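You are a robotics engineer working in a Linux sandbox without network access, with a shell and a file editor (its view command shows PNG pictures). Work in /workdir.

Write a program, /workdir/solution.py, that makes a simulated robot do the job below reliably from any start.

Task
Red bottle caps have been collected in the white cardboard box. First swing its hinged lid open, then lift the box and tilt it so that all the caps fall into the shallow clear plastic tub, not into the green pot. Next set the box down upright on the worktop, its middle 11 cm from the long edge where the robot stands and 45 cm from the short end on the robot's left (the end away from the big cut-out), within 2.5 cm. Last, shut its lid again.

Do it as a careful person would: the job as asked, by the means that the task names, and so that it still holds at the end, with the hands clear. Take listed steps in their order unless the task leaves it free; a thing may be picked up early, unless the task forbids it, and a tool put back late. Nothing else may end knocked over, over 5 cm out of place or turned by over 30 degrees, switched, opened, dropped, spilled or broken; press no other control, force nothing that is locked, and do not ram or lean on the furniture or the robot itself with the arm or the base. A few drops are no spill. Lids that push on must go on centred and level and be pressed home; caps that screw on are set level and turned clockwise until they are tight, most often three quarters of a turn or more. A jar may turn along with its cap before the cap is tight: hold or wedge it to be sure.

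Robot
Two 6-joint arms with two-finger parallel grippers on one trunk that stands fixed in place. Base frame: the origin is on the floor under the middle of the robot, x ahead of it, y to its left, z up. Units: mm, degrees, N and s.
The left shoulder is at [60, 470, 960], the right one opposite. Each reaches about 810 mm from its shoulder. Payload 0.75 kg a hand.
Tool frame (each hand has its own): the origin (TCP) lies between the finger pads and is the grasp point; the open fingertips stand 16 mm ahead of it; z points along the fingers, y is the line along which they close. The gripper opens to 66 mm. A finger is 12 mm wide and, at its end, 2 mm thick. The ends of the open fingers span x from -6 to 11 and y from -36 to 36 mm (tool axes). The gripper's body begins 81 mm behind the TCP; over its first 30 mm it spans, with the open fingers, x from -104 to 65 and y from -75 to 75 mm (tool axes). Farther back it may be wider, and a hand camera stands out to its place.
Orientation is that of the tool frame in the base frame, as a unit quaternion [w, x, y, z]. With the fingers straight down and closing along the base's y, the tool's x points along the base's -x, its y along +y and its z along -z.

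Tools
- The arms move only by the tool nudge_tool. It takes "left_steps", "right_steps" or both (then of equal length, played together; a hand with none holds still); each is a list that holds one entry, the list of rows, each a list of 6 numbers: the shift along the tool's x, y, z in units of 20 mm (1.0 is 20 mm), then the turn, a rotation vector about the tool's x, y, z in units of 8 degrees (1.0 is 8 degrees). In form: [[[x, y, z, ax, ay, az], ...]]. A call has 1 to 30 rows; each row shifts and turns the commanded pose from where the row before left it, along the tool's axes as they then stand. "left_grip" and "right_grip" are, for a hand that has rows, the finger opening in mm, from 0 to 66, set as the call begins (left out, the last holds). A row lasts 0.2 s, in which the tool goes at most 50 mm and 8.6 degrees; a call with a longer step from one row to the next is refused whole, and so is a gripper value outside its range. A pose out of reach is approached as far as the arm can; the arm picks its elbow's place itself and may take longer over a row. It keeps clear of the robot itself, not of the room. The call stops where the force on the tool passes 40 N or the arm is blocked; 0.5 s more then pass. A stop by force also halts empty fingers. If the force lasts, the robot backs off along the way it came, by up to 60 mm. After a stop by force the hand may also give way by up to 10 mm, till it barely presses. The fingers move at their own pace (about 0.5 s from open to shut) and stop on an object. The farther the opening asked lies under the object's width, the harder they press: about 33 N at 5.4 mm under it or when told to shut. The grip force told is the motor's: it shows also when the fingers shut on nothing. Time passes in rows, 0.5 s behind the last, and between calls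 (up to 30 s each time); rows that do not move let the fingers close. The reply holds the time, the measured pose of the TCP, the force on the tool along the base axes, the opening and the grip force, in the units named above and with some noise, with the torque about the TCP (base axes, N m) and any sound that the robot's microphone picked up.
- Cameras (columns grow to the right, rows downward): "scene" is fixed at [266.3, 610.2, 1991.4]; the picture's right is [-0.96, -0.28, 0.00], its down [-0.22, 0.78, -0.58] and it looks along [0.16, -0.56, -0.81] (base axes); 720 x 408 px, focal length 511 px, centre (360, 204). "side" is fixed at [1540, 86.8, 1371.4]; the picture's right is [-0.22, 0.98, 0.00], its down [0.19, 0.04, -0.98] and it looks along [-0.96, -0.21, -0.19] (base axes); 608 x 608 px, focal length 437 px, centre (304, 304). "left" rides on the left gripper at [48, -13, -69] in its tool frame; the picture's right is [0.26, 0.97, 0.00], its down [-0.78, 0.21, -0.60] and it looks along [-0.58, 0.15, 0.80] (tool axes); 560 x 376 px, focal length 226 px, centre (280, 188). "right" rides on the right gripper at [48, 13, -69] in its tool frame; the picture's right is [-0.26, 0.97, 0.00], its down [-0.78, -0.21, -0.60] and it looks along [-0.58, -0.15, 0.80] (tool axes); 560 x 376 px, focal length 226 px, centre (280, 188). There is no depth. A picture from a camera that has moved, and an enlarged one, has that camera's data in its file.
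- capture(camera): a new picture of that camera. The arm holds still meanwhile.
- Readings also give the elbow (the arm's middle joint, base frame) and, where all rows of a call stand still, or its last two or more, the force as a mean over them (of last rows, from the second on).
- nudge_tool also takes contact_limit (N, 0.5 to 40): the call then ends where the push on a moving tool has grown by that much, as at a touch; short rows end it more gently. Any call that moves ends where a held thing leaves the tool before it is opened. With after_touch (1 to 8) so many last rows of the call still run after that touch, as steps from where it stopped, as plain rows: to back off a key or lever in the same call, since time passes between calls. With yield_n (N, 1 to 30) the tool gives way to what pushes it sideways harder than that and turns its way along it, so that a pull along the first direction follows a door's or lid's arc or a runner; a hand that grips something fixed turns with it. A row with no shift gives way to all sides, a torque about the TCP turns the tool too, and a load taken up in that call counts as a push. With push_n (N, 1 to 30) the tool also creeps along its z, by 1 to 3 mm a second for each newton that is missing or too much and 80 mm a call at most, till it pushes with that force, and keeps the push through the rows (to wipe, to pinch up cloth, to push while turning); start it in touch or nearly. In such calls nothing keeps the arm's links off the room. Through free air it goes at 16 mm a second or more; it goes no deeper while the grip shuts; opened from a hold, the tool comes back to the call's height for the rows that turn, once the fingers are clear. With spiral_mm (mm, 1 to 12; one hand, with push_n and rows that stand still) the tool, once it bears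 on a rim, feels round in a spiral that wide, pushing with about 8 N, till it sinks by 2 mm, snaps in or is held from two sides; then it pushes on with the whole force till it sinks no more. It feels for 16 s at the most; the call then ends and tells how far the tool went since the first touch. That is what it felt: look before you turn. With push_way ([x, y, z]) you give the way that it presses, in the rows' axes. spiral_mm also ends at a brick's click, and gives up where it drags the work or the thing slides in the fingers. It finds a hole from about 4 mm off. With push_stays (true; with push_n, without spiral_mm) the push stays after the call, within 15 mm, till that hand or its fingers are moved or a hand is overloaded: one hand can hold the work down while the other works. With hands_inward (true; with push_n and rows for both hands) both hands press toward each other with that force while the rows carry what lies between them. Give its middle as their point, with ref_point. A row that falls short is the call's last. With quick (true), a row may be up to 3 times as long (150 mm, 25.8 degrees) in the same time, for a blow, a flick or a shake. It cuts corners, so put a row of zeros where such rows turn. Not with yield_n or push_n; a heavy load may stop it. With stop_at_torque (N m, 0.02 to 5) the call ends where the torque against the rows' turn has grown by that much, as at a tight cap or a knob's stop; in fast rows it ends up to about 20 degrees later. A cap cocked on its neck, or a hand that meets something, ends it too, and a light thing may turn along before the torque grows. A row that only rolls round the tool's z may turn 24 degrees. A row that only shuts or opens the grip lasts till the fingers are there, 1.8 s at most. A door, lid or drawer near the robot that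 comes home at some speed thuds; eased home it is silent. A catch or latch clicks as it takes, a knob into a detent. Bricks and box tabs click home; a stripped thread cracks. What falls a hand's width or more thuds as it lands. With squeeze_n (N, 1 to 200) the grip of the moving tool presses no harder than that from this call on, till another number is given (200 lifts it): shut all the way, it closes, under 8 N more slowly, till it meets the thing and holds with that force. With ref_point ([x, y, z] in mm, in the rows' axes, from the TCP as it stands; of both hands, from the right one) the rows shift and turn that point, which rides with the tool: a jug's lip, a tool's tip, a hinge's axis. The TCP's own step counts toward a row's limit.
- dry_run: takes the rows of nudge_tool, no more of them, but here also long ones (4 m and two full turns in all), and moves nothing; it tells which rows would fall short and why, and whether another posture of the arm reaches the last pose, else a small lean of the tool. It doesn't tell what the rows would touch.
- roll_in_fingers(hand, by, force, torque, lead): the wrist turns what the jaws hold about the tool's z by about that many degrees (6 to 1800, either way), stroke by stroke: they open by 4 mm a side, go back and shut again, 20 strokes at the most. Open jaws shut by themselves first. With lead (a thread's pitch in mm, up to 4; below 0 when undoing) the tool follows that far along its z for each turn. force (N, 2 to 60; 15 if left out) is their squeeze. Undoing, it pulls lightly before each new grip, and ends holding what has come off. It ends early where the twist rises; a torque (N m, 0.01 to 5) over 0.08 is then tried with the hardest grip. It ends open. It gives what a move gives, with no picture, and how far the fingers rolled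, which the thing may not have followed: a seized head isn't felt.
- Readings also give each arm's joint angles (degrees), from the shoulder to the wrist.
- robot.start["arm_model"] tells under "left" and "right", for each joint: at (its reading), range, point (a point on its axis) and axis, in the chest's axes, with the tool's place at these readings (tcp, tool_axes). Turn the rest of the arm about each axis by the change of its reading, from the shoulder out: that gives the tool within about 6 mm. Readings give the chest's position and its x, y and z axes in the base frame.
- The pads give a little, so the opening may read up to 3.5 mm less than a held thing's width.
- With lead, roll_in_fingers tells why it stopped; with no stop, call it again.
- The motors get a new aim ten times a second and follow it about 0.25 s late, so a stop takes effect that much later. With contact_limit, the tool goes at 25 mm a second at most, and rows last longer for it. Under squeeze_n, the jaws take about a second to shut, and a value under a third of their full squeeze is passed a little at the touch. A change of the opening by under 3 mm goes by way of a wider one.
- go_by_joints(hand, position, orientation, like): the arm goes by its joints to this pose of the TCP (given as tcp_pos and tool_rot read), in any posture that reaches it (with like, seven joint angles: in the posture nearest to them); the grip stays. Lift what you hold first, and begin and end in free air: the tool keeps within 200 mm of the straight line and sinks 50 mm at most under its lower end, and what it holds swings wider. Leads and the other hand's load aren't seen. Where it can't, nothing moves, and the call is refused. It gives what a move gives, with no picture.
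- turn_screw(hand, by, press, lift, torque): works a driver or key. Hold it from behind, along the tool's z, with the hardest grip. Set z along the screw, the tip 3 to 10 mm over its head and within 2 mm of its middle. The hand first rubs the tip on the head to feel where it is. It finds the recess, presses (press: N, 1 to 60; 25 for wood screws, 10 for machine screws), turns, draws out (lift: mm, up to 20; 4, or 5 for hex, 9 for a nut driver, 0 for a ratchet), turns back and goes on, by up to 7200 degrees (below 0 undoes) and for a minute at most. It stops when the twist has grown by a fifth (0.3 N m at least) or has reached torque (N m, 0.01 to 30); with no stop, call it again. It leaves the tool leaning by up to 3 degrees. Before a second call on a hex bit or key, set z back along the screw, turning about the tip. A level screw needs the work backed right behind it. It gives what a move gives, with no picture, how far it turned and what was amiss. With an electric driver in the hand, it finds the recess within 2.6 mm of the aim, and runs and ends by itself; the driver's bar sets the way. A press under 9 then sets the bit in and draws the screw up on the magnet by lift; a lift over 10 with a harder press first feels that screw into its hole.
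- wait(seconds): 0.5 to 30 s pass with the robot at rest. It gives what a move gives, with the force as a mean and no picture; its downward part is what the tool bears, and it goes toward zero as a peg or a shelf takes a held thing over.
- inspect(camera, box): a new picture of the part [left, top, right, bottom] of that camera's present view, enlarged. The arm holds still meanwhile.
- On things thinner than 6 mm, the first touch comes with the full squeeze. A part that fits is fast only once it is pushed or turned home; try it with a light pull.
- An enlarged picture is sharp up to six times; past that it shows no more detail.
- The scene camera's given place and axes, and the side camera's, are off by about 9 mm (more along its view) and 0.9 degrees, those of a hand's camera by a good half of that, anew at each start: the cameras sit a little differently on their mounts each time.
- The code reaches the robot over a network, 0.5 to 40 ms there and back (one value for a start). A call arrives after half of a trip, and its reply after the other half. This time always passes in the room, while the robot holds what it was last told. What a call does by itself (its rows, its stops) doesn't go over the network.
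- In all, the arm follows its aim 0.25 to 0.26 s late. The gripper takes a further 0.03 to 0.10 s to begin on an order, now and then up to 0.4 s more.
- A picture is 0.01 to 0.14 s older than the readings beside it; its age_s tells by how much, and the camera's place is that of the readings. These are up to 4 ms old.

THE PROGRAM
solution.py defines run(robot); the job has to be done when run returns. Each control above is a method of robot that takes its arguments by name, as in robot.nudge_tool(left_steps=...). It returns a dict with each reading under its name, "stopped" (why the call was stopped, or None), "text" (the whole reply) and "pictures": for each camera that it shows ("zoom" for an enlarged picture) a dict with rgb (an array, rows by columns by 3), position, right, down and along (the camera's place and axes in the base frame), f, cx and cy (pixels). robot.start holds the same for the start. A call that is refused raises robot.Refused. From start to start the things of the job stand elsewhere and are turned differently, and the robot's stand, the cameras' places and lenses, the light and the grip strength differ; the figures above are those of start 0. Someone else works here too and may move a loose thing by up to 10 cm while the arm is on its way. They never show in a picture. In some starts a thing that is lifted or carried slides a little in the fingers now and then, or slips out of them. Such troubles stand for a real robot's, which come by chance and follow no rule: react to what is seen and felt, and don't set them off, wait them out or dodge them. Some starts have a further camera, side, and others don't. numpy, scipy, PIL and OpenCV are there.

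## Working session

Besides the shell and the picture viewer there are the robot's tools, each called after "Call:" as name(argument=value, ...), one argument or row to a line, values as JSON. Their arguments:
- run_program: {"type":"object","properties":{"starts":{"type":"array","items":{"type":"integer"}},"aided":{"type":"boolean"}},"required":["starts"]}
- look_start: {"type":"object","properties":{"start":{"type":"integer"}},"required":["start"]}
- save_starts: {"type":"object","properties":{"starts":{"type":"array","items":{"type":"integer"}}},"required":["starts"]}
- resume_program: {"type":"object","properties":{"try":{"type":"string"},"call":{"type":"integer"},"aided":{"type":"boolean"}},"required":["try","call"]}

Start 0 reads:
time: 0.0
left_tcp_pos: [300.4, 470.5, 1158.0]
left_tool_rot: [-0.003, 0.001, 1.0, 0.001]
left_force: [0.5, -0.8, -0.5]
left_wrist_torque: [0.01, -0.05, -0.01]
left_finger_gap: 66.1
left_finger_force: 0.0
left_joint angles: [-0.1, -19.3, 0.0, 90.8, -0.1, 108.9, -0.2]
left_elbow: [17.1, 470.0, 1263.0]
right_tcp_pos: [300.2, -469.8, 1158.4]
right_tool_rot: [-0.003, -0.002, 1.0, 0.001]
right_force: [-0.2, 0.0, -0.4]
right_wrist_torque: [0.03, 0.05, 0.01]
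right_finger_gap: 66.1
right_finger_force: 0.1
right_joint angles: [0.0, -19.3, 0.0, 90.8, 0.1, 108.9, -0.2]
right_elbow: [17.1, -470.0, 1262.9]
chest position: [-0.0, -0.1, 960.0]
chest axes: [[1.0, 0.0, 0.0], [0.0, 1.0, 0.0], [0.0, 0.0, 1.0]]
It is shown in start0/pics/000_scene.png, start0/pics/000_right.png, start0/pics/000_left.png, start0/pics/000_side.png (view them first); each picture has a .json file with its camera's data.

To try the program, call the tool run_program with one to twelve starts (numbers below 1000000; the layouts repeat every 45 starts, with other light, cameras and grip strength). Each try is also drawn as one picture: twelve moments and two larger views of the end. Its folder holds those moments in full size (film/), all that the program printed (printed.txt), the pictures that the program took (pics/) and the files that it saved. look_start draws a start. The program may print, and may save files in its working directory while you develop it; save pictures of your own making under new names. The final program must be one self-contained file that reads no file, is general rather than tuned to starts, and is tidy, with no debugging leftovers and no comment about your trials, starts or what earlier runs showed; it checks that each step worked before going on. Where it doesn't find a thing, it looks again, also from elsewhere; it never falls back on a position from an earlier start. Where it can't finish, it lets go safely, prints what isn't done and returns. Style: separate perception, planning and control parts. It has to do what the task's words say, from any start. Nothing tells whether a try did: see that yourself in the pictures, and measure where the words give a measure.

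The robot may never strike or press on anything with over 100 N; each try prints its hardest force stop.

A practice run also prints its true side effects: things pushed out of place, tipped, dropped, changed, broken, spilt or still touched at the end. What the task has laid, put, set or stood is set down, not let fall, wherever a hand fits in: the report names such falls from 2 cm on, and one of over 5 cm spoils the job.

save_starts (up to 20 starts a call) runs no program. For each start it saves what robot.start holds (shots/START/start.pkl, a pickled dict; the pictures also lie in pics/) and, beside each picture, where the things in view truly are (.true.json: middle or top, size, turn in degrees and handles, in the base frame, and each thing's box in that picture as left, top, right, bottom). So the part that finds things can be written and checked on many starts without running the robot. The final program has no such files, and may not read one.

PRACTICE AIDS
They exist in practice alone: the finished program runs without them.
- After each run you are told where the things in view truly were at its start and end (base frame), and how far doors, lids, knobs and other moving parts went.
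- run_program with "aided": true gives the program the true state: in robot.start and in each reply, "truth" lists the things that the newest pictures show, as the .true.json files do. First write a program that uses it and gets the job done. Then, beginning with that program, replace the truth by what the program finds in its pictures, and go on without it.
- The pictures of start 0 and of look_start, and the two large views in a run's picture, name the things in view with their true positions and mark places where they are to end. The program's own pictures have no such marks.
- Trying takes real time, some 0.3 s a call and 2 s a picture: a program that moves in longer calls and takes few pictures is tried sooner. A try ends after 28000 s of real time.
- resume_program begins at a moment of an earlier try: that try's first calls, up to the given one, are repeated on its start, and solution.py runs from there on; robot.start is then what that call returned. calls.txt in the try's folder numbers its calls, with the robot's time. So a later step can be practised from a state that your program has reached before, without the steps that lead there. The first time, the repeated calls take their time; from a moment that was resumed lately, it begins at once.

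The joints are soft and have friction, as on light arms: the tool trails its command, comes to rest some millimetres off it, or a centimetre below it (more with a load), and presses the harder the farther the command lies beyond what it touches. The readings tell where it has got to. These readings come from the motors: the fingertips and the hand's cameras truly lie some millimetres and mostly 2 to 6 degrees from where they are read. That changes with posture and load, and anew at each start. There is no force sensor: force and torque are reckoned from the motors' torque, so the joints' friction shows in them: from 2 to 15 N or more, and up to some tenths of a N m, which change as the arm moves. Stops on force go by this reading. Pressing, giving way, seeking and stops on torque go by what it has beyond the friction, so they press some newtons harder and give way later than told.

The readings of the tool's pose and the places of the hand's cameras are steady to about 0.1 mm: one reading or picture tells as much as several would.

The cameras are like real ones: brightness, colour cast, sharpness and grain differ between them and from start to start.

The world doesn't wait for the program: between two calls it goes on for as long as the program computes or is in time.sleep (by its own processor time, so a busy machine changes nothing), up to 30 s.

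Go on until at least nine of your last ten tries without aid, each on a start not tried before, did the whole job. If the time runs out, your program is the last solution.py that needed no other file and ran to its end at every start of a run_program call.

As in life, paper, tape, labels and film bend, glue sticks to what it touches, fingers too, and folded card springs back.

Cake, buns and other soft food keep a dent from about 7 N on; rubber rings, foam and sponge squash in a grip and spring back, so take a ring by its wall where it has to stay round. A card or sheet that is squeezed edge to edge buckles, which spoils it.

```bash
cd /workdir && ls -laR . | head -50 && cat start0/pics/*.json && nproc && free -g && python3 -V
```

```text
.:
total 16
drwxr-xr-x  4 agent agent 4096 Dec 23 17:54 .
drwxr-xr-x 22 root  root  4096 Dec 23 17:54 ..
drwxr-xr-x  2 agent agent 4096 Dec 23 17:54 pics
drwxr-xr-x  3 agent agent 4096 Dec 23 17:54 start0

./pics:
total 8
drwxr-xr-x 2 agent agent 4096 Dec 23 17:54 .
drwxr-xr-x 4 agent agent 4096 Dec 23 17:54 ..

./start0:
total 12
drwxr-xr-x 3 agent agent 4096 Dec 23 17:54 .
drwxr-xr-x 4 agent agent 4096 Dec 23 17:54 ..
drwxr-xr-x 2 agent agent 4096 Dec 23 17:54 pics

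./start0/pics:
total 1536
drwxr-xr-x 2 agent agent   4096 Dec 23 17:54 .
drwxr-xr-x 3 agent agent   4096 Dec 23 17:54 ..
-rw-r--r-- 1 agent agent    194 Jan  1  1970 000_left.json
-rw-r--r-- 1 agent agent 278131 Jan  1  1970 000_left.png
-rw-r--r-- 1 agent agent    197 Jan  1  1970 000_right.json
-rw-r--r-- 1 agent agent 275349 Jan  1  1970 000_right.png
-rw-r--r-- 1 agent agent    194 Jan  1  1970 000_scene.json
-rw-r--r-- 1 agent agent 458374 Jan  1  1970 000_scene.png
-rw-r--r-- 1 agent agent    194 Jan  1  1970 000_side.json
-rw-r--r-- 1 agent agent 532370 Jan  1  1970 000_side.png
{"position": [253.1, 457.6, 1228.5], "right": [-0.2539, 0.9672, 0.003], "down": [0.7805, 0.203, 0.5912], "along": [0.5713, 0.1524, -0.8064], "f": 226.2, "cx": 280.0, "cy": 188.0, "age_s": 0.046}{"position": [252.0, -456.8, 1227.8], "right": [0.2537, 0.9673, 0.0006], "down": [0.7796, -0.2048, 0.5919], "along": [0.5727, -0.1497, -0.806], "f": 226.2, "cx": 280.0, "cy": 188.0, "age_s": 0.019}{"position": [266.3, 610.2, 1991.4], "right": [-0.9614, -0.2752, 0.0], "down": [-0.2232, 0.78, -0.5846], "along": [0.1609, -0.562, -0.8113], "f": 511.4, "cx": 360.0, "cy": 204.0, "age_s": 0.062}{"position": [1540.0, 86.8, 1371.4], "right": [-0.2188, 0.9758, 0.0], "down": [0.1874, 0.042, -0.9814], "along": [-0.9576, -0.2147, -0.192], "f": 437.1, "cx": 304.0, "cy": 304.0, "age_s": 0.098}2
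               total        used        free      shared  buff/cache   available
Mem:               3           0           3           0           0           3
Swap:              0           0           0
Python 3.13.15
```

View /workdir/start0/pics/000_scene.png

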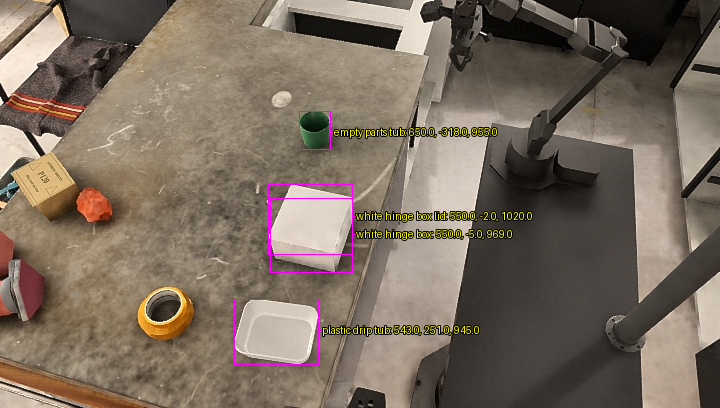

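View /workdir/start0/pics/000_right.png

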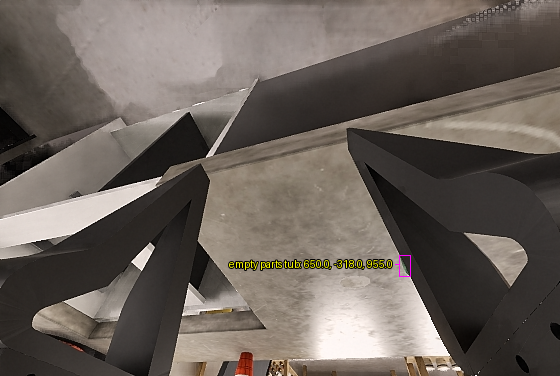

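View /workdir/start0/pics/000_left.png

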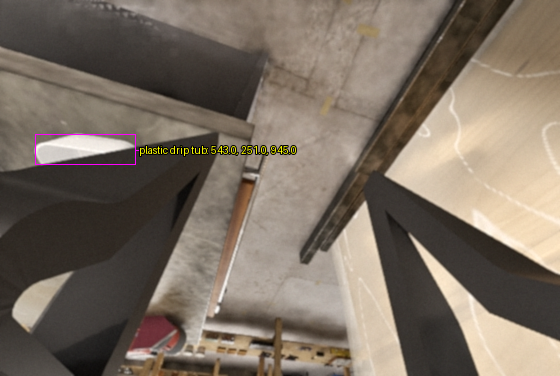

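View /workdir/start0/pics/000_side.png

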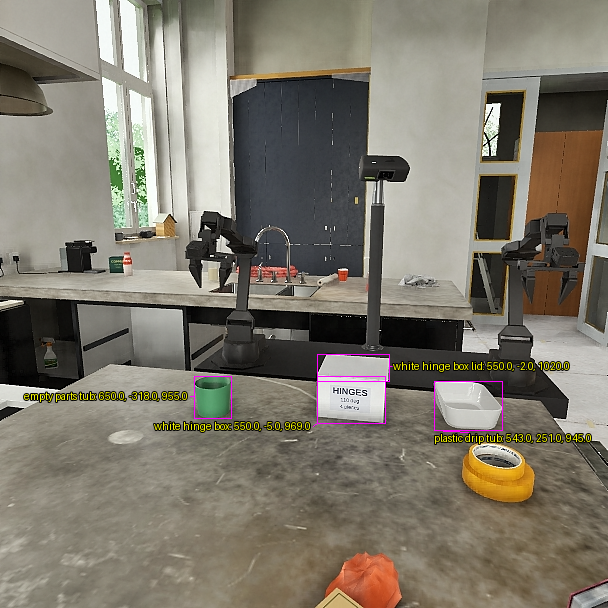

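Call:
save_starts(
  starts=[0,1,2,3,4,5,6,7,8,9,10,11,12,13,14,15,16,17,18,19],
)

```text
shots/0: start.pkl, pics/000_scene.true.json, pics/000_right.true.json, pics/000_left.true.json, pics/000_side.true.json
shots/1: start.pkl, pics/000_scene.true.json, pics/000_right.true.json, pics/000_left.true.json, pics/000_side.true.json
shots/2: start.pkl, pics/000_scene.true.json, pics/000_right.true.json, pics/000_left.true.json, pics/000_side.true.json
shots/3: start.pkl, pics/000_scene.true.json, pics/000_right.true.json, pics/000_left.true.json, pics/000_side.true.json
shots/4: start.pkl, pics/000_scene.true.json, pics/000_right.true.json, pics/000_left.true.json, pics/000_side.true.json
shots/5: start.pkl, pics/000_scene.true.json, pics/000_right.true.json, pics/000_left.true.json, pics/000_side.true.json
shots/6: start.pkl, pics/000_scene.true.json, pics/000_right.true.json, pics/000_left.true.json, pics/000_side.true.json
shots/7: start.pkl, pics/000_scene.true.json, pics/000_right.true.json, pics/000_left.true.json, pics/000_side.true.json
shots/8: start.pkl, pics/000_scene.true.json, pics/000_right.true.json, pics/000_left.true.json, pics/000_side.true.json
shots/9: start.pkl, pics/000_scene.true.json, pics/000_right.true.json, pics/000_left.true.json, pics/000_side.true.json
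shots/10: start.pkl, pics/000_scene.true.json, pics/000_right.true.json, pics/000_left.true.json, pics/000_side.true.json
shots/11: start.pkl, pics/000_scene.true.json, pics/000_right.true.json, pics/000_left.true.json, pics/000_side.true.json
shots/12: start.pkl, pics/000_scene.true.json, pics/000_right.true.json, pics/000_left.true.json, pics/000_side.true.json
shots/13: start.pkl, pics/000_scene.true.json, pics/000_right.true.json, pics/000_left.true.json, pics/000_side.true.json
shots/14: start.pkl, pics/000_scene.true.json, pics/000_right.true.json, pics/000_left.true.json, pics/000_side.true.json
shots/15: start.pkl, pics/000_scene.true.json, pics/000_right.true.json, pics/000_left.true.json, pics/000_side.true.json
shots/16: start.pkl, pics/000_scene.true.json, pics/000_right.true.json, pics/000_left.true.json, pics/000_side.true.json
shots/17: start.pkl, pics/000_scene.true.json, pics/000_right.true.json, pics/000_left.true.json, pics/000_side.true.json
shots/18: start.pkl, pics/000_scene.true.json, pics/000_right.true.json, pics/000_left.true.json, pics/000_side.true.json
shots/19: start.pkl, pics/000_scene.true.json, pics/000_right.true.json, pics/000_left.true.json, pics/000_side.true.json
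```

Call:
look_start(
  start=1,
)

```text
time: 0.0
left_tcp_pos: [300.2, 470.1, 1158.3]
left_tool_rot: [-0.003, -0.001, 1.0, 0.001]
left_force: [-0.5, 0.6, 0.5]
left_wrist_torque: [-0.01, 0.02, -0.03]
left_finger_gap: 66.0
left_finger_force: 0.1
left_joint angles: [0.1, -19.3, 0.0, 90.8, -0.1, 108.9, 0.1]
left_elbow: [17.1, 470.2, 1263.1]
right_tcp_pos: [300.7, -470.2, 1158.2]
right_tool_rot: [-0.003, -0.001, 1.0, 0.001]
right_force: [-0.6, -0.5, -0.9]
right_wrist_torque: [0.01, 0.0, -0.01]
right_finger_gap: 66.0
right_finger_force: 0.1
right_joint angles: [-0.1, -19.2, 0.0, 90.7, 0.1, 108.9, -0.3]
right_elbow: [17.0, -470.1, 1262.9]
chest position: [-0.1, 0.1, 960.0]
chest axes: [[1.0, 0.0, 0.0], [0.0, 1.0, 0.0], [0.0, 0.0, 1.0]]
pictures: runs/002_start1/pics/000_scene.png, runs/002_start1/pics/000_right.png, runs/002_start1/pics/000_left.png, runs/002_start1/pics/000_side.png
```

Call:
save_starts(
  starts=[20,21,22,23,24,25,26,27,28,29,30,31,32,33,34,35,36,37,38,39],
)

```text
shots/20: start.pkl, pics/000_scene.true.json, pics/000_right.true.json, pics/000_left.true.json, pics/000_side.true.json
shots/21: start.pkl, pics/000_scene.true.json, pics/000_right.true.json, pics/000_left.true.json, pics/000_side.true.json
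shots/22: start.pkl, pics/000_scene.true.json, pics/000_right.true.json, pics/000_left.true.json, pics/000_side.true.json
shots/23: start.pkl, pics/000_scene.true.json, pics/000_right.true.json, pics/000_left.true.json, pics/000_side.true.json
shots/24: start.pkl, pics/000_scene.true.json, pics/000_right.true.json, pics/000_left.true.json, pics/000_side.true.json
shots/25: start.pkl, pics/000_scene.true.json, pics/000_right.true.json, pics/000_left.true.json, pics/000_side.true.json
shots/26: start.pkl, pics/000_scene.true.json, pics/000_right.true.json, pics/000_left.true.json, pics/000_side.true.json
shots/27: start.pkl, pics/000_scene.true.json, pics/000_right.true.json, pics/000_left.true.json, pics/000_side.true.json
shots/28: start.pkl, pics/000_scene.true.json, pics/000_right.true.json, pics/000_left.true.json, pics/000_side.true.json
shots/29: start.pkl, pics/000_scene.true.json, pics/000_right.true.json, pics/000_left.true.json, pics/000_side.true.json
shots/30: start.pkl, pics/000_scene.true.json, pics/000_right.true.json, pics/000_left.true.json, pics/000_side.true.json
shots/31: start.pkl, pics/000_scene.true.json, pics/000_right.true.json, pics/000_left.true.json, pics/000_side.true.json
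shots/32: start.pkl, pics/000_scene.true.json, pics/000_right.true.json, pics/000_left.true.json, pics/000_side.true.json
shots/33: start.pkl, pics/000_scene.true.json, pics/000_right.true.json, pics/000_left.true.json, pics/000_side.true.json
shots/34: start.pkl, pics/000_scene.true.json, pics/000_right.true.json, pics/000_left.true.json, pics/000_side.true.json
shots/35: start.pkl, pics/000_scene.true.json, pics/000_right.true.json, pics/000_left.true.json, pics/000_side.true.json
shots/36: start.pkl, pics/000_scene.true.json, pics/000_right.true.json, pics/000_left.true.json, pics/000_side.true.json
shots/37: start.pkl, pics/000_scene.true.json, pics/000_right.true.json, pics/000_left.true.json, pics/000_side.true.json
shots/38: start.pkl, pics/000_scene.true.json, pics/000_right.true.json, pics/000_left.true.json, pics/000_side.true.json
shots/39: start.pkl, pics/000_scene.true.json, pics/000_right.true.json, pics/000_left.true.json, pics/000_side.true.json
```

Call:
save_starts(
  starts=[40,41,42,43,44,45,46,47,48,49,50,51,52,53,54,55,56,57,58,59],
)

```text
shots/40: start.pkl, pics/000_scene.true.json, pics/000_right.true.json, pics/000_left.true.json, pics/000_side.true.json
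shots/41: start.pkl, pics/000_scene.true.json, pics/000_right.true.json, pics/000_left.true.json, pics/000_side.true.json
shots/42: start.pkl, pics/000_scene.true.json, pics/000_right.true.json, pics/000_left.true.json, pics/000_side.true.json
shots/43: start.pkl, pics/000_scene.true.json, pics/000_right.true.json, pics/000_left.true.json, pics/000_side.true.json
shots/44: start.pkl, pics/000_scene.true.json, pics/000_right.true.json, pics/000_left.true.json, pics/000_side.true.json
shots/45: start.pkl, pics/000_scene.true.json, pics/000_right.true.json, pics/000_left.true.json, pics/000_side.true.json
shots/46: start.pkl, pics/000_scene.true.json, pics/000_right.true.json, pics/000_left.true.json, pics/000_side.true.json
shots/47: start.pkl, pics/000_scene.true.json, pics/000_right.true.json, pics/000_left.true.json, pics/000_side.true.json
shots/48: start.pkl, pics/000_scene.true.json, pics/000_right.true.json, pics/000_left.true.json, pics/000_side.true.json
shots/49: start.pkl, pics/000_scene.true.json, pics/000_right.true.json, pics/000_left.true.json, pics/000_side.true.json
shots/50: start.pkl, pics/000_scene.true.json, pics/000_right.true.json, pics/000_left.true.json, pics/000_side.true.json
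shots/51: start.pkl, pics/000_scene.true.json, pics/000_right.true.json, pics/000_left.true.json, pics/000_side.true.json
shots/52: start.pkl, pics/000_scene.true.json, pics/000_right.true.json, pics/000_left.true.json, pics/000_side.true.json
shots/53: start.pkl, pics/000_scene.true.json, pics/000_right.true.json, pics/000_left.true.json, pics/000_side.true.json
shots/54: start.pkl, pics/000_scene.true.json, pics/000_right.true.json, pics/000_left.true.json, pics/000_side.true.json
shots/55: start.pkl, pics/000_scene.true.json, pics/000_right.true.json, pics/000_left.true.json, pics/000_side.true.json
shots/56: start.pkl, pics/000_scene.true.json, pics/000_right.true.json, pics/000_left.true.json, pics/000_side.true.json
shots/57: start.pkl, pics/000_scene.true.json, pics/000_right.true.json, pics/000_left.true.json, pics/000_side.true.json
shots/58: start.pkl, pics/000_scene.true.json, pics/000_right.true.json, pics/000_left.true.json, pics/000_side.true.json
shots/59: start.pkl, pics/000_scene.true.json, pics/000_right.true.json, pics/000_left.true.json, pics/000_side.true.json
```

```bash
cd /workdir && ls shots/0 shots/0/pics && cat shots/0/pics/000_scene.true.json && echo && cat shots/0/pics/000_side.true.json && python3 -c "
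import pickle,pprint,numpy as np
d=pickle.load(open('shots/0/start.pkl','rb'))
for k,v in d.items():
    if k=='pictures':
        for c,p in v.items():
            print(c,{a:(b.shape if a=='rgb' else b) for a,b in p.items()})
    else:
        print(k,end=': ');pprint.pprint(v,width=200)
"
```

```text
shots/0:
pics
start.pkl

shots/0/pics:
000_left.json
000_left.png
000_left.true.json
000_right.json
000_right.png
000_right.true.json
000_scene.json
000_scene.png
000_scene.true.json
000_side.json
000_side.png
000_side.true.json
{"time_s": 0.0, "things": [{"name": "white hinge box lid", "centre": [550.0, -2.0, 1020.0], "handles": [[549.0, 73.0, 1020.0]], "moves": "turns", "axis": [1.0, 0.01, 0.0], "pivot": [551.0, -80.0, 1020.0], "now": -0.0, "shut_open": [0.0, 150.0], "box": [268, 184, 352, 254]}, {"name": "white hinge box", "centre": [550.0, -5.0, 969.0], "size": [150.0, 150.0, 98.0], "yaw": -179.0, "tilt": 0, "foot_top_z": [920.0, 1018.0], "box": [270, 198, 352, 272]}, {"name": "plastic drip tub", "centre": [543.0, 251.0, 945.0], "size": [160.0, 120.0, 50.0], "yaw": 8.0, "tilt": 0, "foot_top_z": [920.0, 970.0], "box": [234, 299, 318, 364]}, {"name": "near worktop back strip", "top": [543.0, -155.0, 920.0], "size": [1170.0, 254.0], "yaw": 90.0}, {"name": "empty parts tub", "centre": [650.0, -318.0, 955.0], "size": [84.0, 80.0, 70.0], "yaw": 90.0, "tilt": 0, "foot_top_z": [920.0, 990.0], "box": [299, 111, 330, 149]}]}
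{"time_s": 0.0, "things": [{"name": "white hinge box lid", "centre": [550.0, -2.0, 1020.0], "handles": [[549.0, 73.0, 1020.0]], "moves": "turns", "axis": [1.0, 0.01, 0.0], "pivot": [551.0, -80.0, 1020.0], "now": -0.0, "shut_open": [0.0, 150.0], "box": [317, 354, 389, 381]}, {"name": "white hinge box", "centre": [550.0, -5.0, 969.0], "size": [150.0, 150.0, 98.0], "yaw": -179.0, "tilt": 0, "foot_top_z": [920.0, 1018.0], "box": [317, 376, 385, 423]}, {"name": "plastic drip tub", "centre": [543.0, 251.0, 945.0], "size": [160.0, 120.0, 50.0], "yaw": 8.0, "tilt": 0, "foot_top_z": [920.0, 970.0], "box": [434, 381, 502, 430]}, {"name": "near worktop back strip", "top": [543.0, -155.0, 920.0], "size": [1170.0, 254.0], "yaw": 90.0}, {"name": "empty parts tub", "centre": [650.0, -318.0, 955.0], "size": [84.0, 80.0, 70.0], "yaw": 90.0, "tilt": 0, "foot_top_z": [920.0, 990.0], "box": [194, 376, 231, 418]}]}stopped: None
text: ('time: 0.0\n'
 'left_tcp_pos: [300.4, 470.5, 1158.0]\n'
 'left_tool_rot: [-0.003, 0.001, 1.0, 0.001]\n'
 'left_force: [0.5, -0.8, -0.5]\n'
 'left_wrist_torque: [0.01, -0.05, -0.01]\n'
 'left_finger_gap: 66.1\n'
 'left_finger_force: 0.0\n'
 'left_joint angles: [-0.1, -19.3, 0.0, 90.8, -0.1, 108.9, -0.2]\n'
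 'left_elbow: [17.1, 470.0, 1263.0]\n'
 'right_tcp_pos: [300.2, -469.8, 1158.4]\n'
 'right_tool_rot: [-0.003, -0.002, 1.0, 0.001]\n'
 'right_force: [-0.2, 0.0, -0.4]\n'
 'right_wrist_torque: [0.03, 0.05, 0.01]\n'
 'right_finger_gap: 66.1\n'
 'right_finger_force: 0.1\n'
 'right_joint angles: [0.0, -19.3, 0.0, 90.8, 0.1, 108.9, -0.2]\n'
 'right_elbow: [17.1, -470.0, 1262.9]\n'
 'chest position: [-0.0, -0.1, 960.0]\n'
 'chest axes: [[1.0, 0.0, 0.0], [0.0, 1.0, 0.0], [0.0, 0.0, 1.0]]')
time: 0.0
left_tcp_pos: [300.4, 470.5, 1158.0]
left_tool_rot: [-0.003, 0.001, 1.0, 0.001]
left_force: [0.5, -0.8, -0.5]
left_wrist_torque: [0.01, -0.05, -0.01]
left_finger_gap: 66.1
left_finger_force: 0.0
left_joint angles: [-0.1, -19.3, 0.0, 90.8, -0.1, 108.9, -0.2]
left_elbow: [17.1, 470.0, 1263.0]
right_tcp_pos: [300.2, -469.8, 1158.4]
right_tool_rot: [-0.003, -0.002, 1.0, 0.001]
right_force: [-0.2, 0.0, -0.4]
right_wrist_torque: [0.03, 0.05, 0.01]
right_finger_gap: 66.1
right_finger_force: 0.1
right_joint angles: [0.0, -19.3, 0.0, 90.8, 0.1, 108.9, -0.2]
right_elbow: [17.1, -470.0, 1262.9]
chest position: [-0.0, -0.1, 960.0]
chest axes: [[1.0, 0.0, 0.0], [0.0, 1.0, 0.0], [0.0, 0.0, 1.0]]
scene {'position': array([ 266.3,  610.2, 1991.4]), 'right': array([-0.9614, -0.2752,  0.    ]), 'down': array([-0.2232,  0.78  , -0.5846]), 'along': array([ 0.1609, -0.562 , -0.8113]), 'f': 511.4, 'cx': 360.0, 'cy': 204.0, 'age_s': 0.062, 'rgb': (408, 720, 3)}
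right {'position': array([ 252. , -456.8, 1227.8]), 'right': array([2.537e-01, 9.673e-01, 6.000e-04]), 'down': array([ 0.7796, -0.2048,  0.5919]), 'along': array([ 0.5727, -0.1497, -0.806 ]), 'f': 226.2, 'cx': 280.0, 'cy': 188.0, 'age_s': 0.019, 'rgb': (376, 560, 3)}
left {'position': array([ 253.1,  457.6, 1228.5]), 'right': array([-0.2539,  0.9672,  0.003 ]), 'down': array([0.7805, 0.203 , 0.5912]), 'along': array([ 0.5713,  0.1524, -0.8064]), 'f': 226.2, 'cx': 280.0, 'cy': 188.0, 'age_s': 0.046, 'rgb': (376, 560, 3)}
side {'position': array([1540. ,   86.8, 1371.4]), 'right': array([-0.2188,  0.9758,  0.    ]), 'down': array([ 0.1874,  0.042 , -0.9814]), 'along': array([-0.9576, -0.2147, -0.192 ]), 'f': 437.1, 'cx': 304.0, 'cy': 304.0, 'age_s': 0.098, 'rgb': (608, 608, 3)}
arm_model: {'left': {'at': [-0.06, -19.27, 0.0, 90.8, -0.07, 108.89, -0.2],
          'axis': [[0.0, 0.0, -1.0], [-0.001, 1.0, 0.0], [0.0, 0.0, 0.0], [-0.001, 1.0, 0.0], [-0.9485, -0.001, -0.3168], [-0.0014, 1.0, 0.0011], [0.0075, -0.0011, 1.0]],
          'point': [[60.0, 470.0, -48.0], [60.0, 470.0, 0.0], [60.0, 470.0, 0.0], [17.2, 470.0, 302.8], [206.9, 470.2, 366.2], [301.8, 470.2, 397.9], [301.0, 470.4, 293.1]],
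          'range': [[-175.0, 175.0], [-104.0, 70.0], [0.0, 0.0], [2.0, 178.0], [-175.0, 175.0], [-105.0, 126.0], [-175.0, 175.0]],
          'slides': [False, False, False, False, False, False, False],
          'tcp': [300.4, 470.5, 198.1],
          'tool_axes': [[-1.0, 0.0012, 0.0067], [0.0012, 1.0, 0.0011], [-0.0067, 0.0011, -1.0]]},
 'right': {'at': [-0.05, -19.3, 0.0, 90.79, 0.12, 108.86, -0.24],
           'axis': [[0.0, 0.0, 1.0], [0.0008, 1.0, 0.0], [0.0, 0.0, 0.0], [0.0008, 1.0, 0.0], [0.9483, -0.0008, 0.3174], [0.0002, 1.0, 0.002], [-0.0062, 0.002, -1.0]],
           'point': [[60.0, -470.0, -48.1], [60.0, -470.0, 0.0], [60.0, -470.0, 0.0], [17.1, -470.0, 302.8], [206.7, -470.1, 366.3], [301.6, -470.2, 398.1], [300.9, -470.0, 293.3]],
           'range': [[-175.0, 175.0], [-104.0, 70.0], [0.0, 0.0], [2.0, 178.0], [-175.0, 175.0], [-105.0, 126.0], [-175.0, 175.0]],
           'slides': [False, False, False, False, False, False, False],
           'tcp': [300.4, -469.8, 198.3],
           'tool_axes': [[-1.0, -0.0032, 0.0054], [-0.0032, 1.0, 0.002], [-0.0054, 0.002, -1.0]]}}
```

View /workdir/runs/002_start1/pics/000_scene.png

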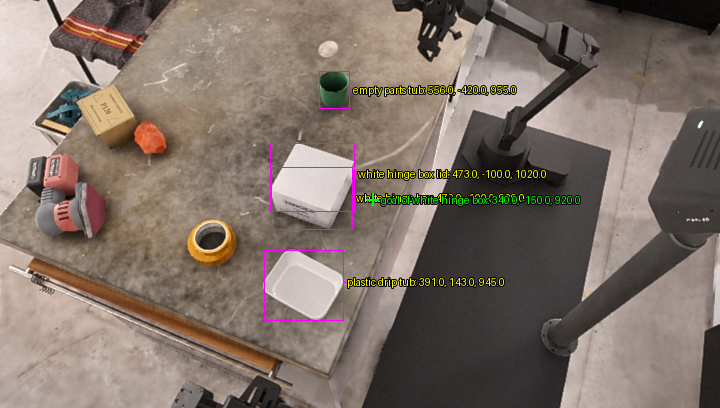

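```bash
cd /workdir && cat > tab.py <<'E'
import json,pickle,glob,numpy as np
for s in range(60):
    d=pickle.load(open(f'shots/{s}/start.pkl','rb'))
    T={}
    for f in glob.glob(f'shots/{s}/pics/*.true.json'):
        for t in json.load(open(f))['things']: T[t['name']]=t
    b=T['white hinge box'];l=T['white hinge box lid'];t=T['plastic drip tub'];p=T['empty parts tub'];w=T.get('near worktop back strip',{})
    c=d['pictures']['scene']
    print(s,'box',b['centre'],b['size'],b['yaw'],'piv',l['pivot'],'tub',t['centre'],t['size'],t['yaw'],'pot',p['centre'][:2],'w',w.get('top'),w.get('size'),w.get('yaw'),'side' in d['pictures'],[k for k in T if k not in('white hinge box','white hinge box lid','plastic drip tub','empty parts tub','near worktop back strip')])
for s in range(60):
    d=pickle.load(open(f'shots/{s}/start.pkl','rb'))
    c=d['pictures']['scene']
    print(s,c['position'],c['along'],c['f'],c['rgb'].shape,d['pictures']['left']['f'],d['pictures']['left']['rgb'].shape,d['left_tcp_pos'],d['chest position'], d['pictures']['side']['position'] if 'side' in d['pictures'] else None)
E
python3 tab.py
```

```text
0 box [550.0, -5.0, 969.0] [150.0, 150.0, 98.0] -179.0 piv [551.0, -80.0, 1020.0] tub [543.0, 251.0, 945.0] [160.0, 120.0, 50.0] 8.0 pot [650.0, -318.0] w [543.0, -155.0, 920.0] [1170.0, 254.0] 90.0 True []
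1 box [476.0, -100.0, 969.0] [150.0, 150.0, 98.0] -90.0 piv [551.0, -100.0, 1020.0] tub [391.0, 143.0, 945.0] [160.0, 120.0, 50.0] 173.0 pot [556.0, -420.0] w [393.0, -305.0, 920.0] [1170.0, 254.0] 90.0 True []
2 box [420.0, -135.0, 969.0] [150.0, 150.0, 98.0] -90.0 piv [495.0, -135.0, 1020.0] tub [419.0, 139.0, 945.0] [160.0, 120.0, 50.0] 49.0 pot [500.0, -455.0] w [393.0, -305.0, 920.0] [1170.0, 254.0] 90.0 True []
3 box [420.0, -21.0, 969.0] [150.0, 150.0, 98.0] -90.0 piv [495.0, -21.0, 1020.0] tub [369.0, 161.0, 945.0] [160.0, 120.0, 50.0] -2.0 pot [500.0, -341.0] w [393.0, -305.0, 920.0] [1170.0, 254.0] 90.0 True []
4 box [470.0, -73.0, 969.0] [150.0, 150.0, 98.0] -90.0 piv [545.0, -73.0, 1020.0] tub [410.0, 189.0, 945.0] [160.0, 120.0, 50.0] 64.0 pot [550.0, -393.0] w [443.0, -205.0, 920.0] [1170.0, 254.0] 90.0 True []
5 box [569.0, -200.0, 969.0] [150.0, 150.0, 98.0] -90.0 piv [644.0, -200.0, 1020.0] tub [384.0, 4.0, 945.0] [160.0, 120.0, 50.0] 122.0 pot [649.0, -520.0] w [393.0, -405.0, 920.0] [1170.0, 254.0] 90.0 True []
6 box [420.0, -7.0, 969.0] [150.0, 150.0, 98.0] -90.0 piv [495.0, -7.0, 1020.0] tub [420.0, 206.0, 945.0] [160.0, 120.0, 50.0] -135.0 pot [500.0, -327.0] w [393.0, -305.0, 920.0] [1170.0, 254.0] 90.0 True []
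7 box [420.0, -53.0, 969.0] [150.0, 150.0, 98.0] -90.0 piv [495.0, -53.0, 1020.0] tub [414.0, 126.0, 945.0] [160.0, 120.0, 50.0] 150.0 pot [500.0, -373.0] w [393.0, -305.0, 920.0] [1170.0, 254.0] 90.0 True []
8 box [544.0, 28.0, 969.0] [150.0, 150.0, 98.0] 0.0 piv [544.0, 103.0, 1020.0] tub [403.0, 253.0, 945.0] [160.0, 120.0, 50.0] -118.0 pot [601.0, -270.0] w [443.0, -155.0, 920.0] [1170.0, 254.0] 90.0 True []
9 box [568.0, -200.0, 969.0] [150.0, 150.0, 98.0] -90.0 piv [643.0, -200.0, 1020.0] tub [370.0, 25.0, 945.0] [160.0, 120.0, 50.0] -140.0 pot [648.0, -520.0] w [393.0, -405.0, 920.0] [1170.0, 254.0] 90.0 True []
10 box [574.0, -145.0, 969.0] [150.0, 150.0, 98.0] 180.0 piv [573.0, -220.0, 1020.0] tub [462.0, 46.0, 945.0] [160.0, 120.0, 50.0] 62.0 pot [697.0, -470.0] w [443.0, -355.0, 920.0] [1170.0, 254.0] 90.0 True []
11 box [470.0, -82.0, 969.0] [150.0, 150.0, 98.0] -90.0 piv [545.0, -82.0, 1020.0] tub [492.0, 113.0, 945.0] [160.0, 120.0, 50.0] 137.0 pot [550.0, -402.0] w [443.0, -355.0, 920.0] [1170.0, 254.0] 90.0 True []
12 box [487.0, -87.0, 969.0] [150.0, 150.0, 98.0] 90.0 piv [412.0, -87.0, 1020.0] tub [417.0, 130.0, 945.0] [160.0, 120.0, 50.0] -76.0 pot [562.0, -420.0] w [393.0, -305.0, 920.0] [1170.0, 254.0] 90.0 True []
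13 box [557.0, -56.0, 969.0] [150.0, 150.0, 98.0] 180.0 piv [557.0, -131.0, 1020.0] tub [459.0, 206.0, 945.0] [160.0, 120.0, 50.0] 114.0 pot [600.0, -388.0] w [493.0, -205.0, 920.0] [1170.0, 254.0] 90.0 True []
14 box [525.0, -92.0, 969.0] [150.0, 150.0, 98.0] -1.0 piv [526.0, -17.0, 1020.0] tub [396.0, 161.0, 945.0] [160.0, 120.0, 50.0] -170.0 pot [550.0, -454.0] w [443.0, -255.0, 920.0] [1170.0, 254.0] 90.0 True []
15 box [470.0, -62.0, 969.0] [150.0, 150.0, 98.0] -90.0 piv [545.0, -62.0, 1020.0] tub [386.0, 147.0, 945.0] [160.0, 120.0, 50.0] 3.0 pot [550.0, -382.0] w [443.0, -355.0, 920.0] [1170.0, 254.0] 90.0 True []
16 box [420.0, 44.0, 969.0] [150.0, 150.0, 98.0] -90.0 piv [495.0, 44.0, 1020.0] tub [433.0, 345.0, 945.0] [160.0, 120.0, 50.0] -21.0 pot [500.0, -276.0] w [393.0, -105.0, 920.0] [1170.0, 254.0] 90.0 True ['masking tape roll']
17 box [553.0, -200.0, 969.0] [150.0, 150.0, 98.0] -90.0 piv [628.0, -200.0, 1020.0] tub [431.0, -10.0, 945.0] [160.0, 120.0, 50.0] 68.0 pot [633.0, -520.0] w [393.0, -405.0, 920.0] [1170.0, 254.0] 90.0 True []
18 box [464.0, -158.0, 969.0] [150.0, 150.0, 98.0] 89.0 piv [389.0, -157.0, 1020.0] tub [438.0, 234.0, 945.0] [160.0, 120.0, 50.0] 67.0 pot [600.0, -380.0] w None None None True []
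19 box [470.0, -96.0, 969.0] [150.0, 150.0, 98.0] -90.0 piv [545.0, -96.0, 1020.0] tub [383.0, 144.0, 945.0] [160.0, 120.0, 50.0] -105.0 pot [550.0, -416.0] w [443.0, -255.0, 920.0] [1170.0, 254.0] 90.0 True []
20 box [520.0, -150.0, 969.0] [150.0, 150.0, 98.0] -90.0 piv [595.0, -150.0, 1020.0] tub [426.0, 188.0, 945.0] [160.0, 120.0, 50.0] 12.0 pot [600.0, -470.0] w None None None True []
21 box [482.0, 94.0, 969.0] [150.0, 150.0, 98.0] -89.0 piv [557.0, 95.0, 1020.0] tub [442.0, 295.0, 945.0] [160.0, 120.0, 50.0] -12.0 pot [600.0, -239.0] w [493.0, -155.0, 920.0] [1170.0, 254.0] 90.0 True []
22 box [470.0, 49.0, 969.0] [150.0, 150.0, 98.0] -90.0 piv [545.0, 49.0, 1020.0] tub [520.0, 237.0, 945.0] [160.0, 120.0, 50.0] 114.0 pot [550.0, -271.0] w [443.0, -105.0, 920.0] [1170.0, 254.0] 90.0 True []
23 box [420.0, -74.0, 969.0] [150.0, 150.0, 98.0] -90.0 piv [495.0, -74.0, 1020.0] tub [329.0, 194.0, 945.0] [160.0, 120.0, 50.0] -80.0 pot [500.0, -394.0] w [393.0, -205.0, 920.0] [1170.0, 254.0] 90.0 True []
24 box [396.0, -34.0, 969.0] [150.0, 150.0, 98.0] -91.0 piv [471.0, -35.0, 1020.0] tub [372.0, 190.0, 945.0] [160.0, 120.0, 50.0] 58.0 pot [500.0, -363.0] w [393.0, -305.0, 920.0] [1170.0, 254.0] 90.0 True []
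25 box [559.0, -200.0, 969.0] [150.0, 150.0, 98.0] -90.0 piv [634.0, -200.0, 1020.0] tub [422.0, 115.0, 945.0] [160.0, 120.0, 50.0] 118.0 pot [639.0, -520.0] w [393.0, -405.0, 920.0] [1170.0, 254.0] 90.0 True []
26 box [420.0, 34.0, 969.0] [150.0, 150.0, 98.0] -90.0 piv [495.0, 34.0, 1020.0] tub [380.0, 207.0, 945.0] [160.0, 120.0, 50.0] 5.0 pot [500.0, -286.0] w [393.0, -305.0, 920.0] [1170.0, 254.0] 90.0 True []
27 box [470.0, 36.0, 969.0] [150.0, 150.0, 98.0] -90.0 piv [545.0, 36.0, 1020.0] tub [462.0, 234.0, 945.0] [160.0, 120.0, 50.0] -34.0 pot [550.0, -284.0] w [443.0, -205.0, 920.0] [1170.0, 254.0] 90.0 True []
28 box [518.0, -114.0, 969.0] [150.0, 150.0, 98.0] 180.0 piv [518.0, -189.0, 1020.0] tub [577.0, 185.0, 945.0] [160.0, 120.0, 50.0] 177.0 pot [662.0, -420.0] w [593.0, -305.0, 920.0] [1170.0, 254.0] 90.0 True []
29 box [559.0, -200.0, 969.0] [150.0, 150.0, 98.0] -90.0 piv [634.0, -200.0, 1020.0] tub [392.0, 87.0, 945.0] [160.0, 120.0, 50.0] 28.0 pot [639.0, -520.0] w [393.0, -405.0, 920.0] [1170.0, 254.0] 90.0 True []Traceback (most recent call last):
  File "/workdir/tab.py", line 7, in <module>
    b=T['white hinge box'];l=T['white hinge box lid'];t=T['plastic drip tub'];p=T['empty parts tub'];w=T.get('near worktop back strip',{})
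                                                                                ~^^^^^^^^^^^^^^^^^^^
KeyError: 'empty parts tub'
```

```bash
cd /workdir && mkdir -p v && python3 -c "
import pickle,numpy as np,cv2
for k in range(4):
    ims=[]
    for s in range(k*12,k*12+12):
        d=pickle.load(open(f'shots/{s}/start.pkl','rb'))
        im=d['pictures']['scene']['rgb'].copy()
        im=cv2.resize(im,(640,363))
        cv2.putText(im,str(s),(5,25),0,0.8,(255,255,0),2)
        ims.append(im)
    sh=np.vstack([np.hstack(ims[i*3:i*3+3]) for i in range(4)])
    cv2.imwrite(f'v/sheet{k}.png',sh[...,::-1])
"
```

```text
(no output)
```

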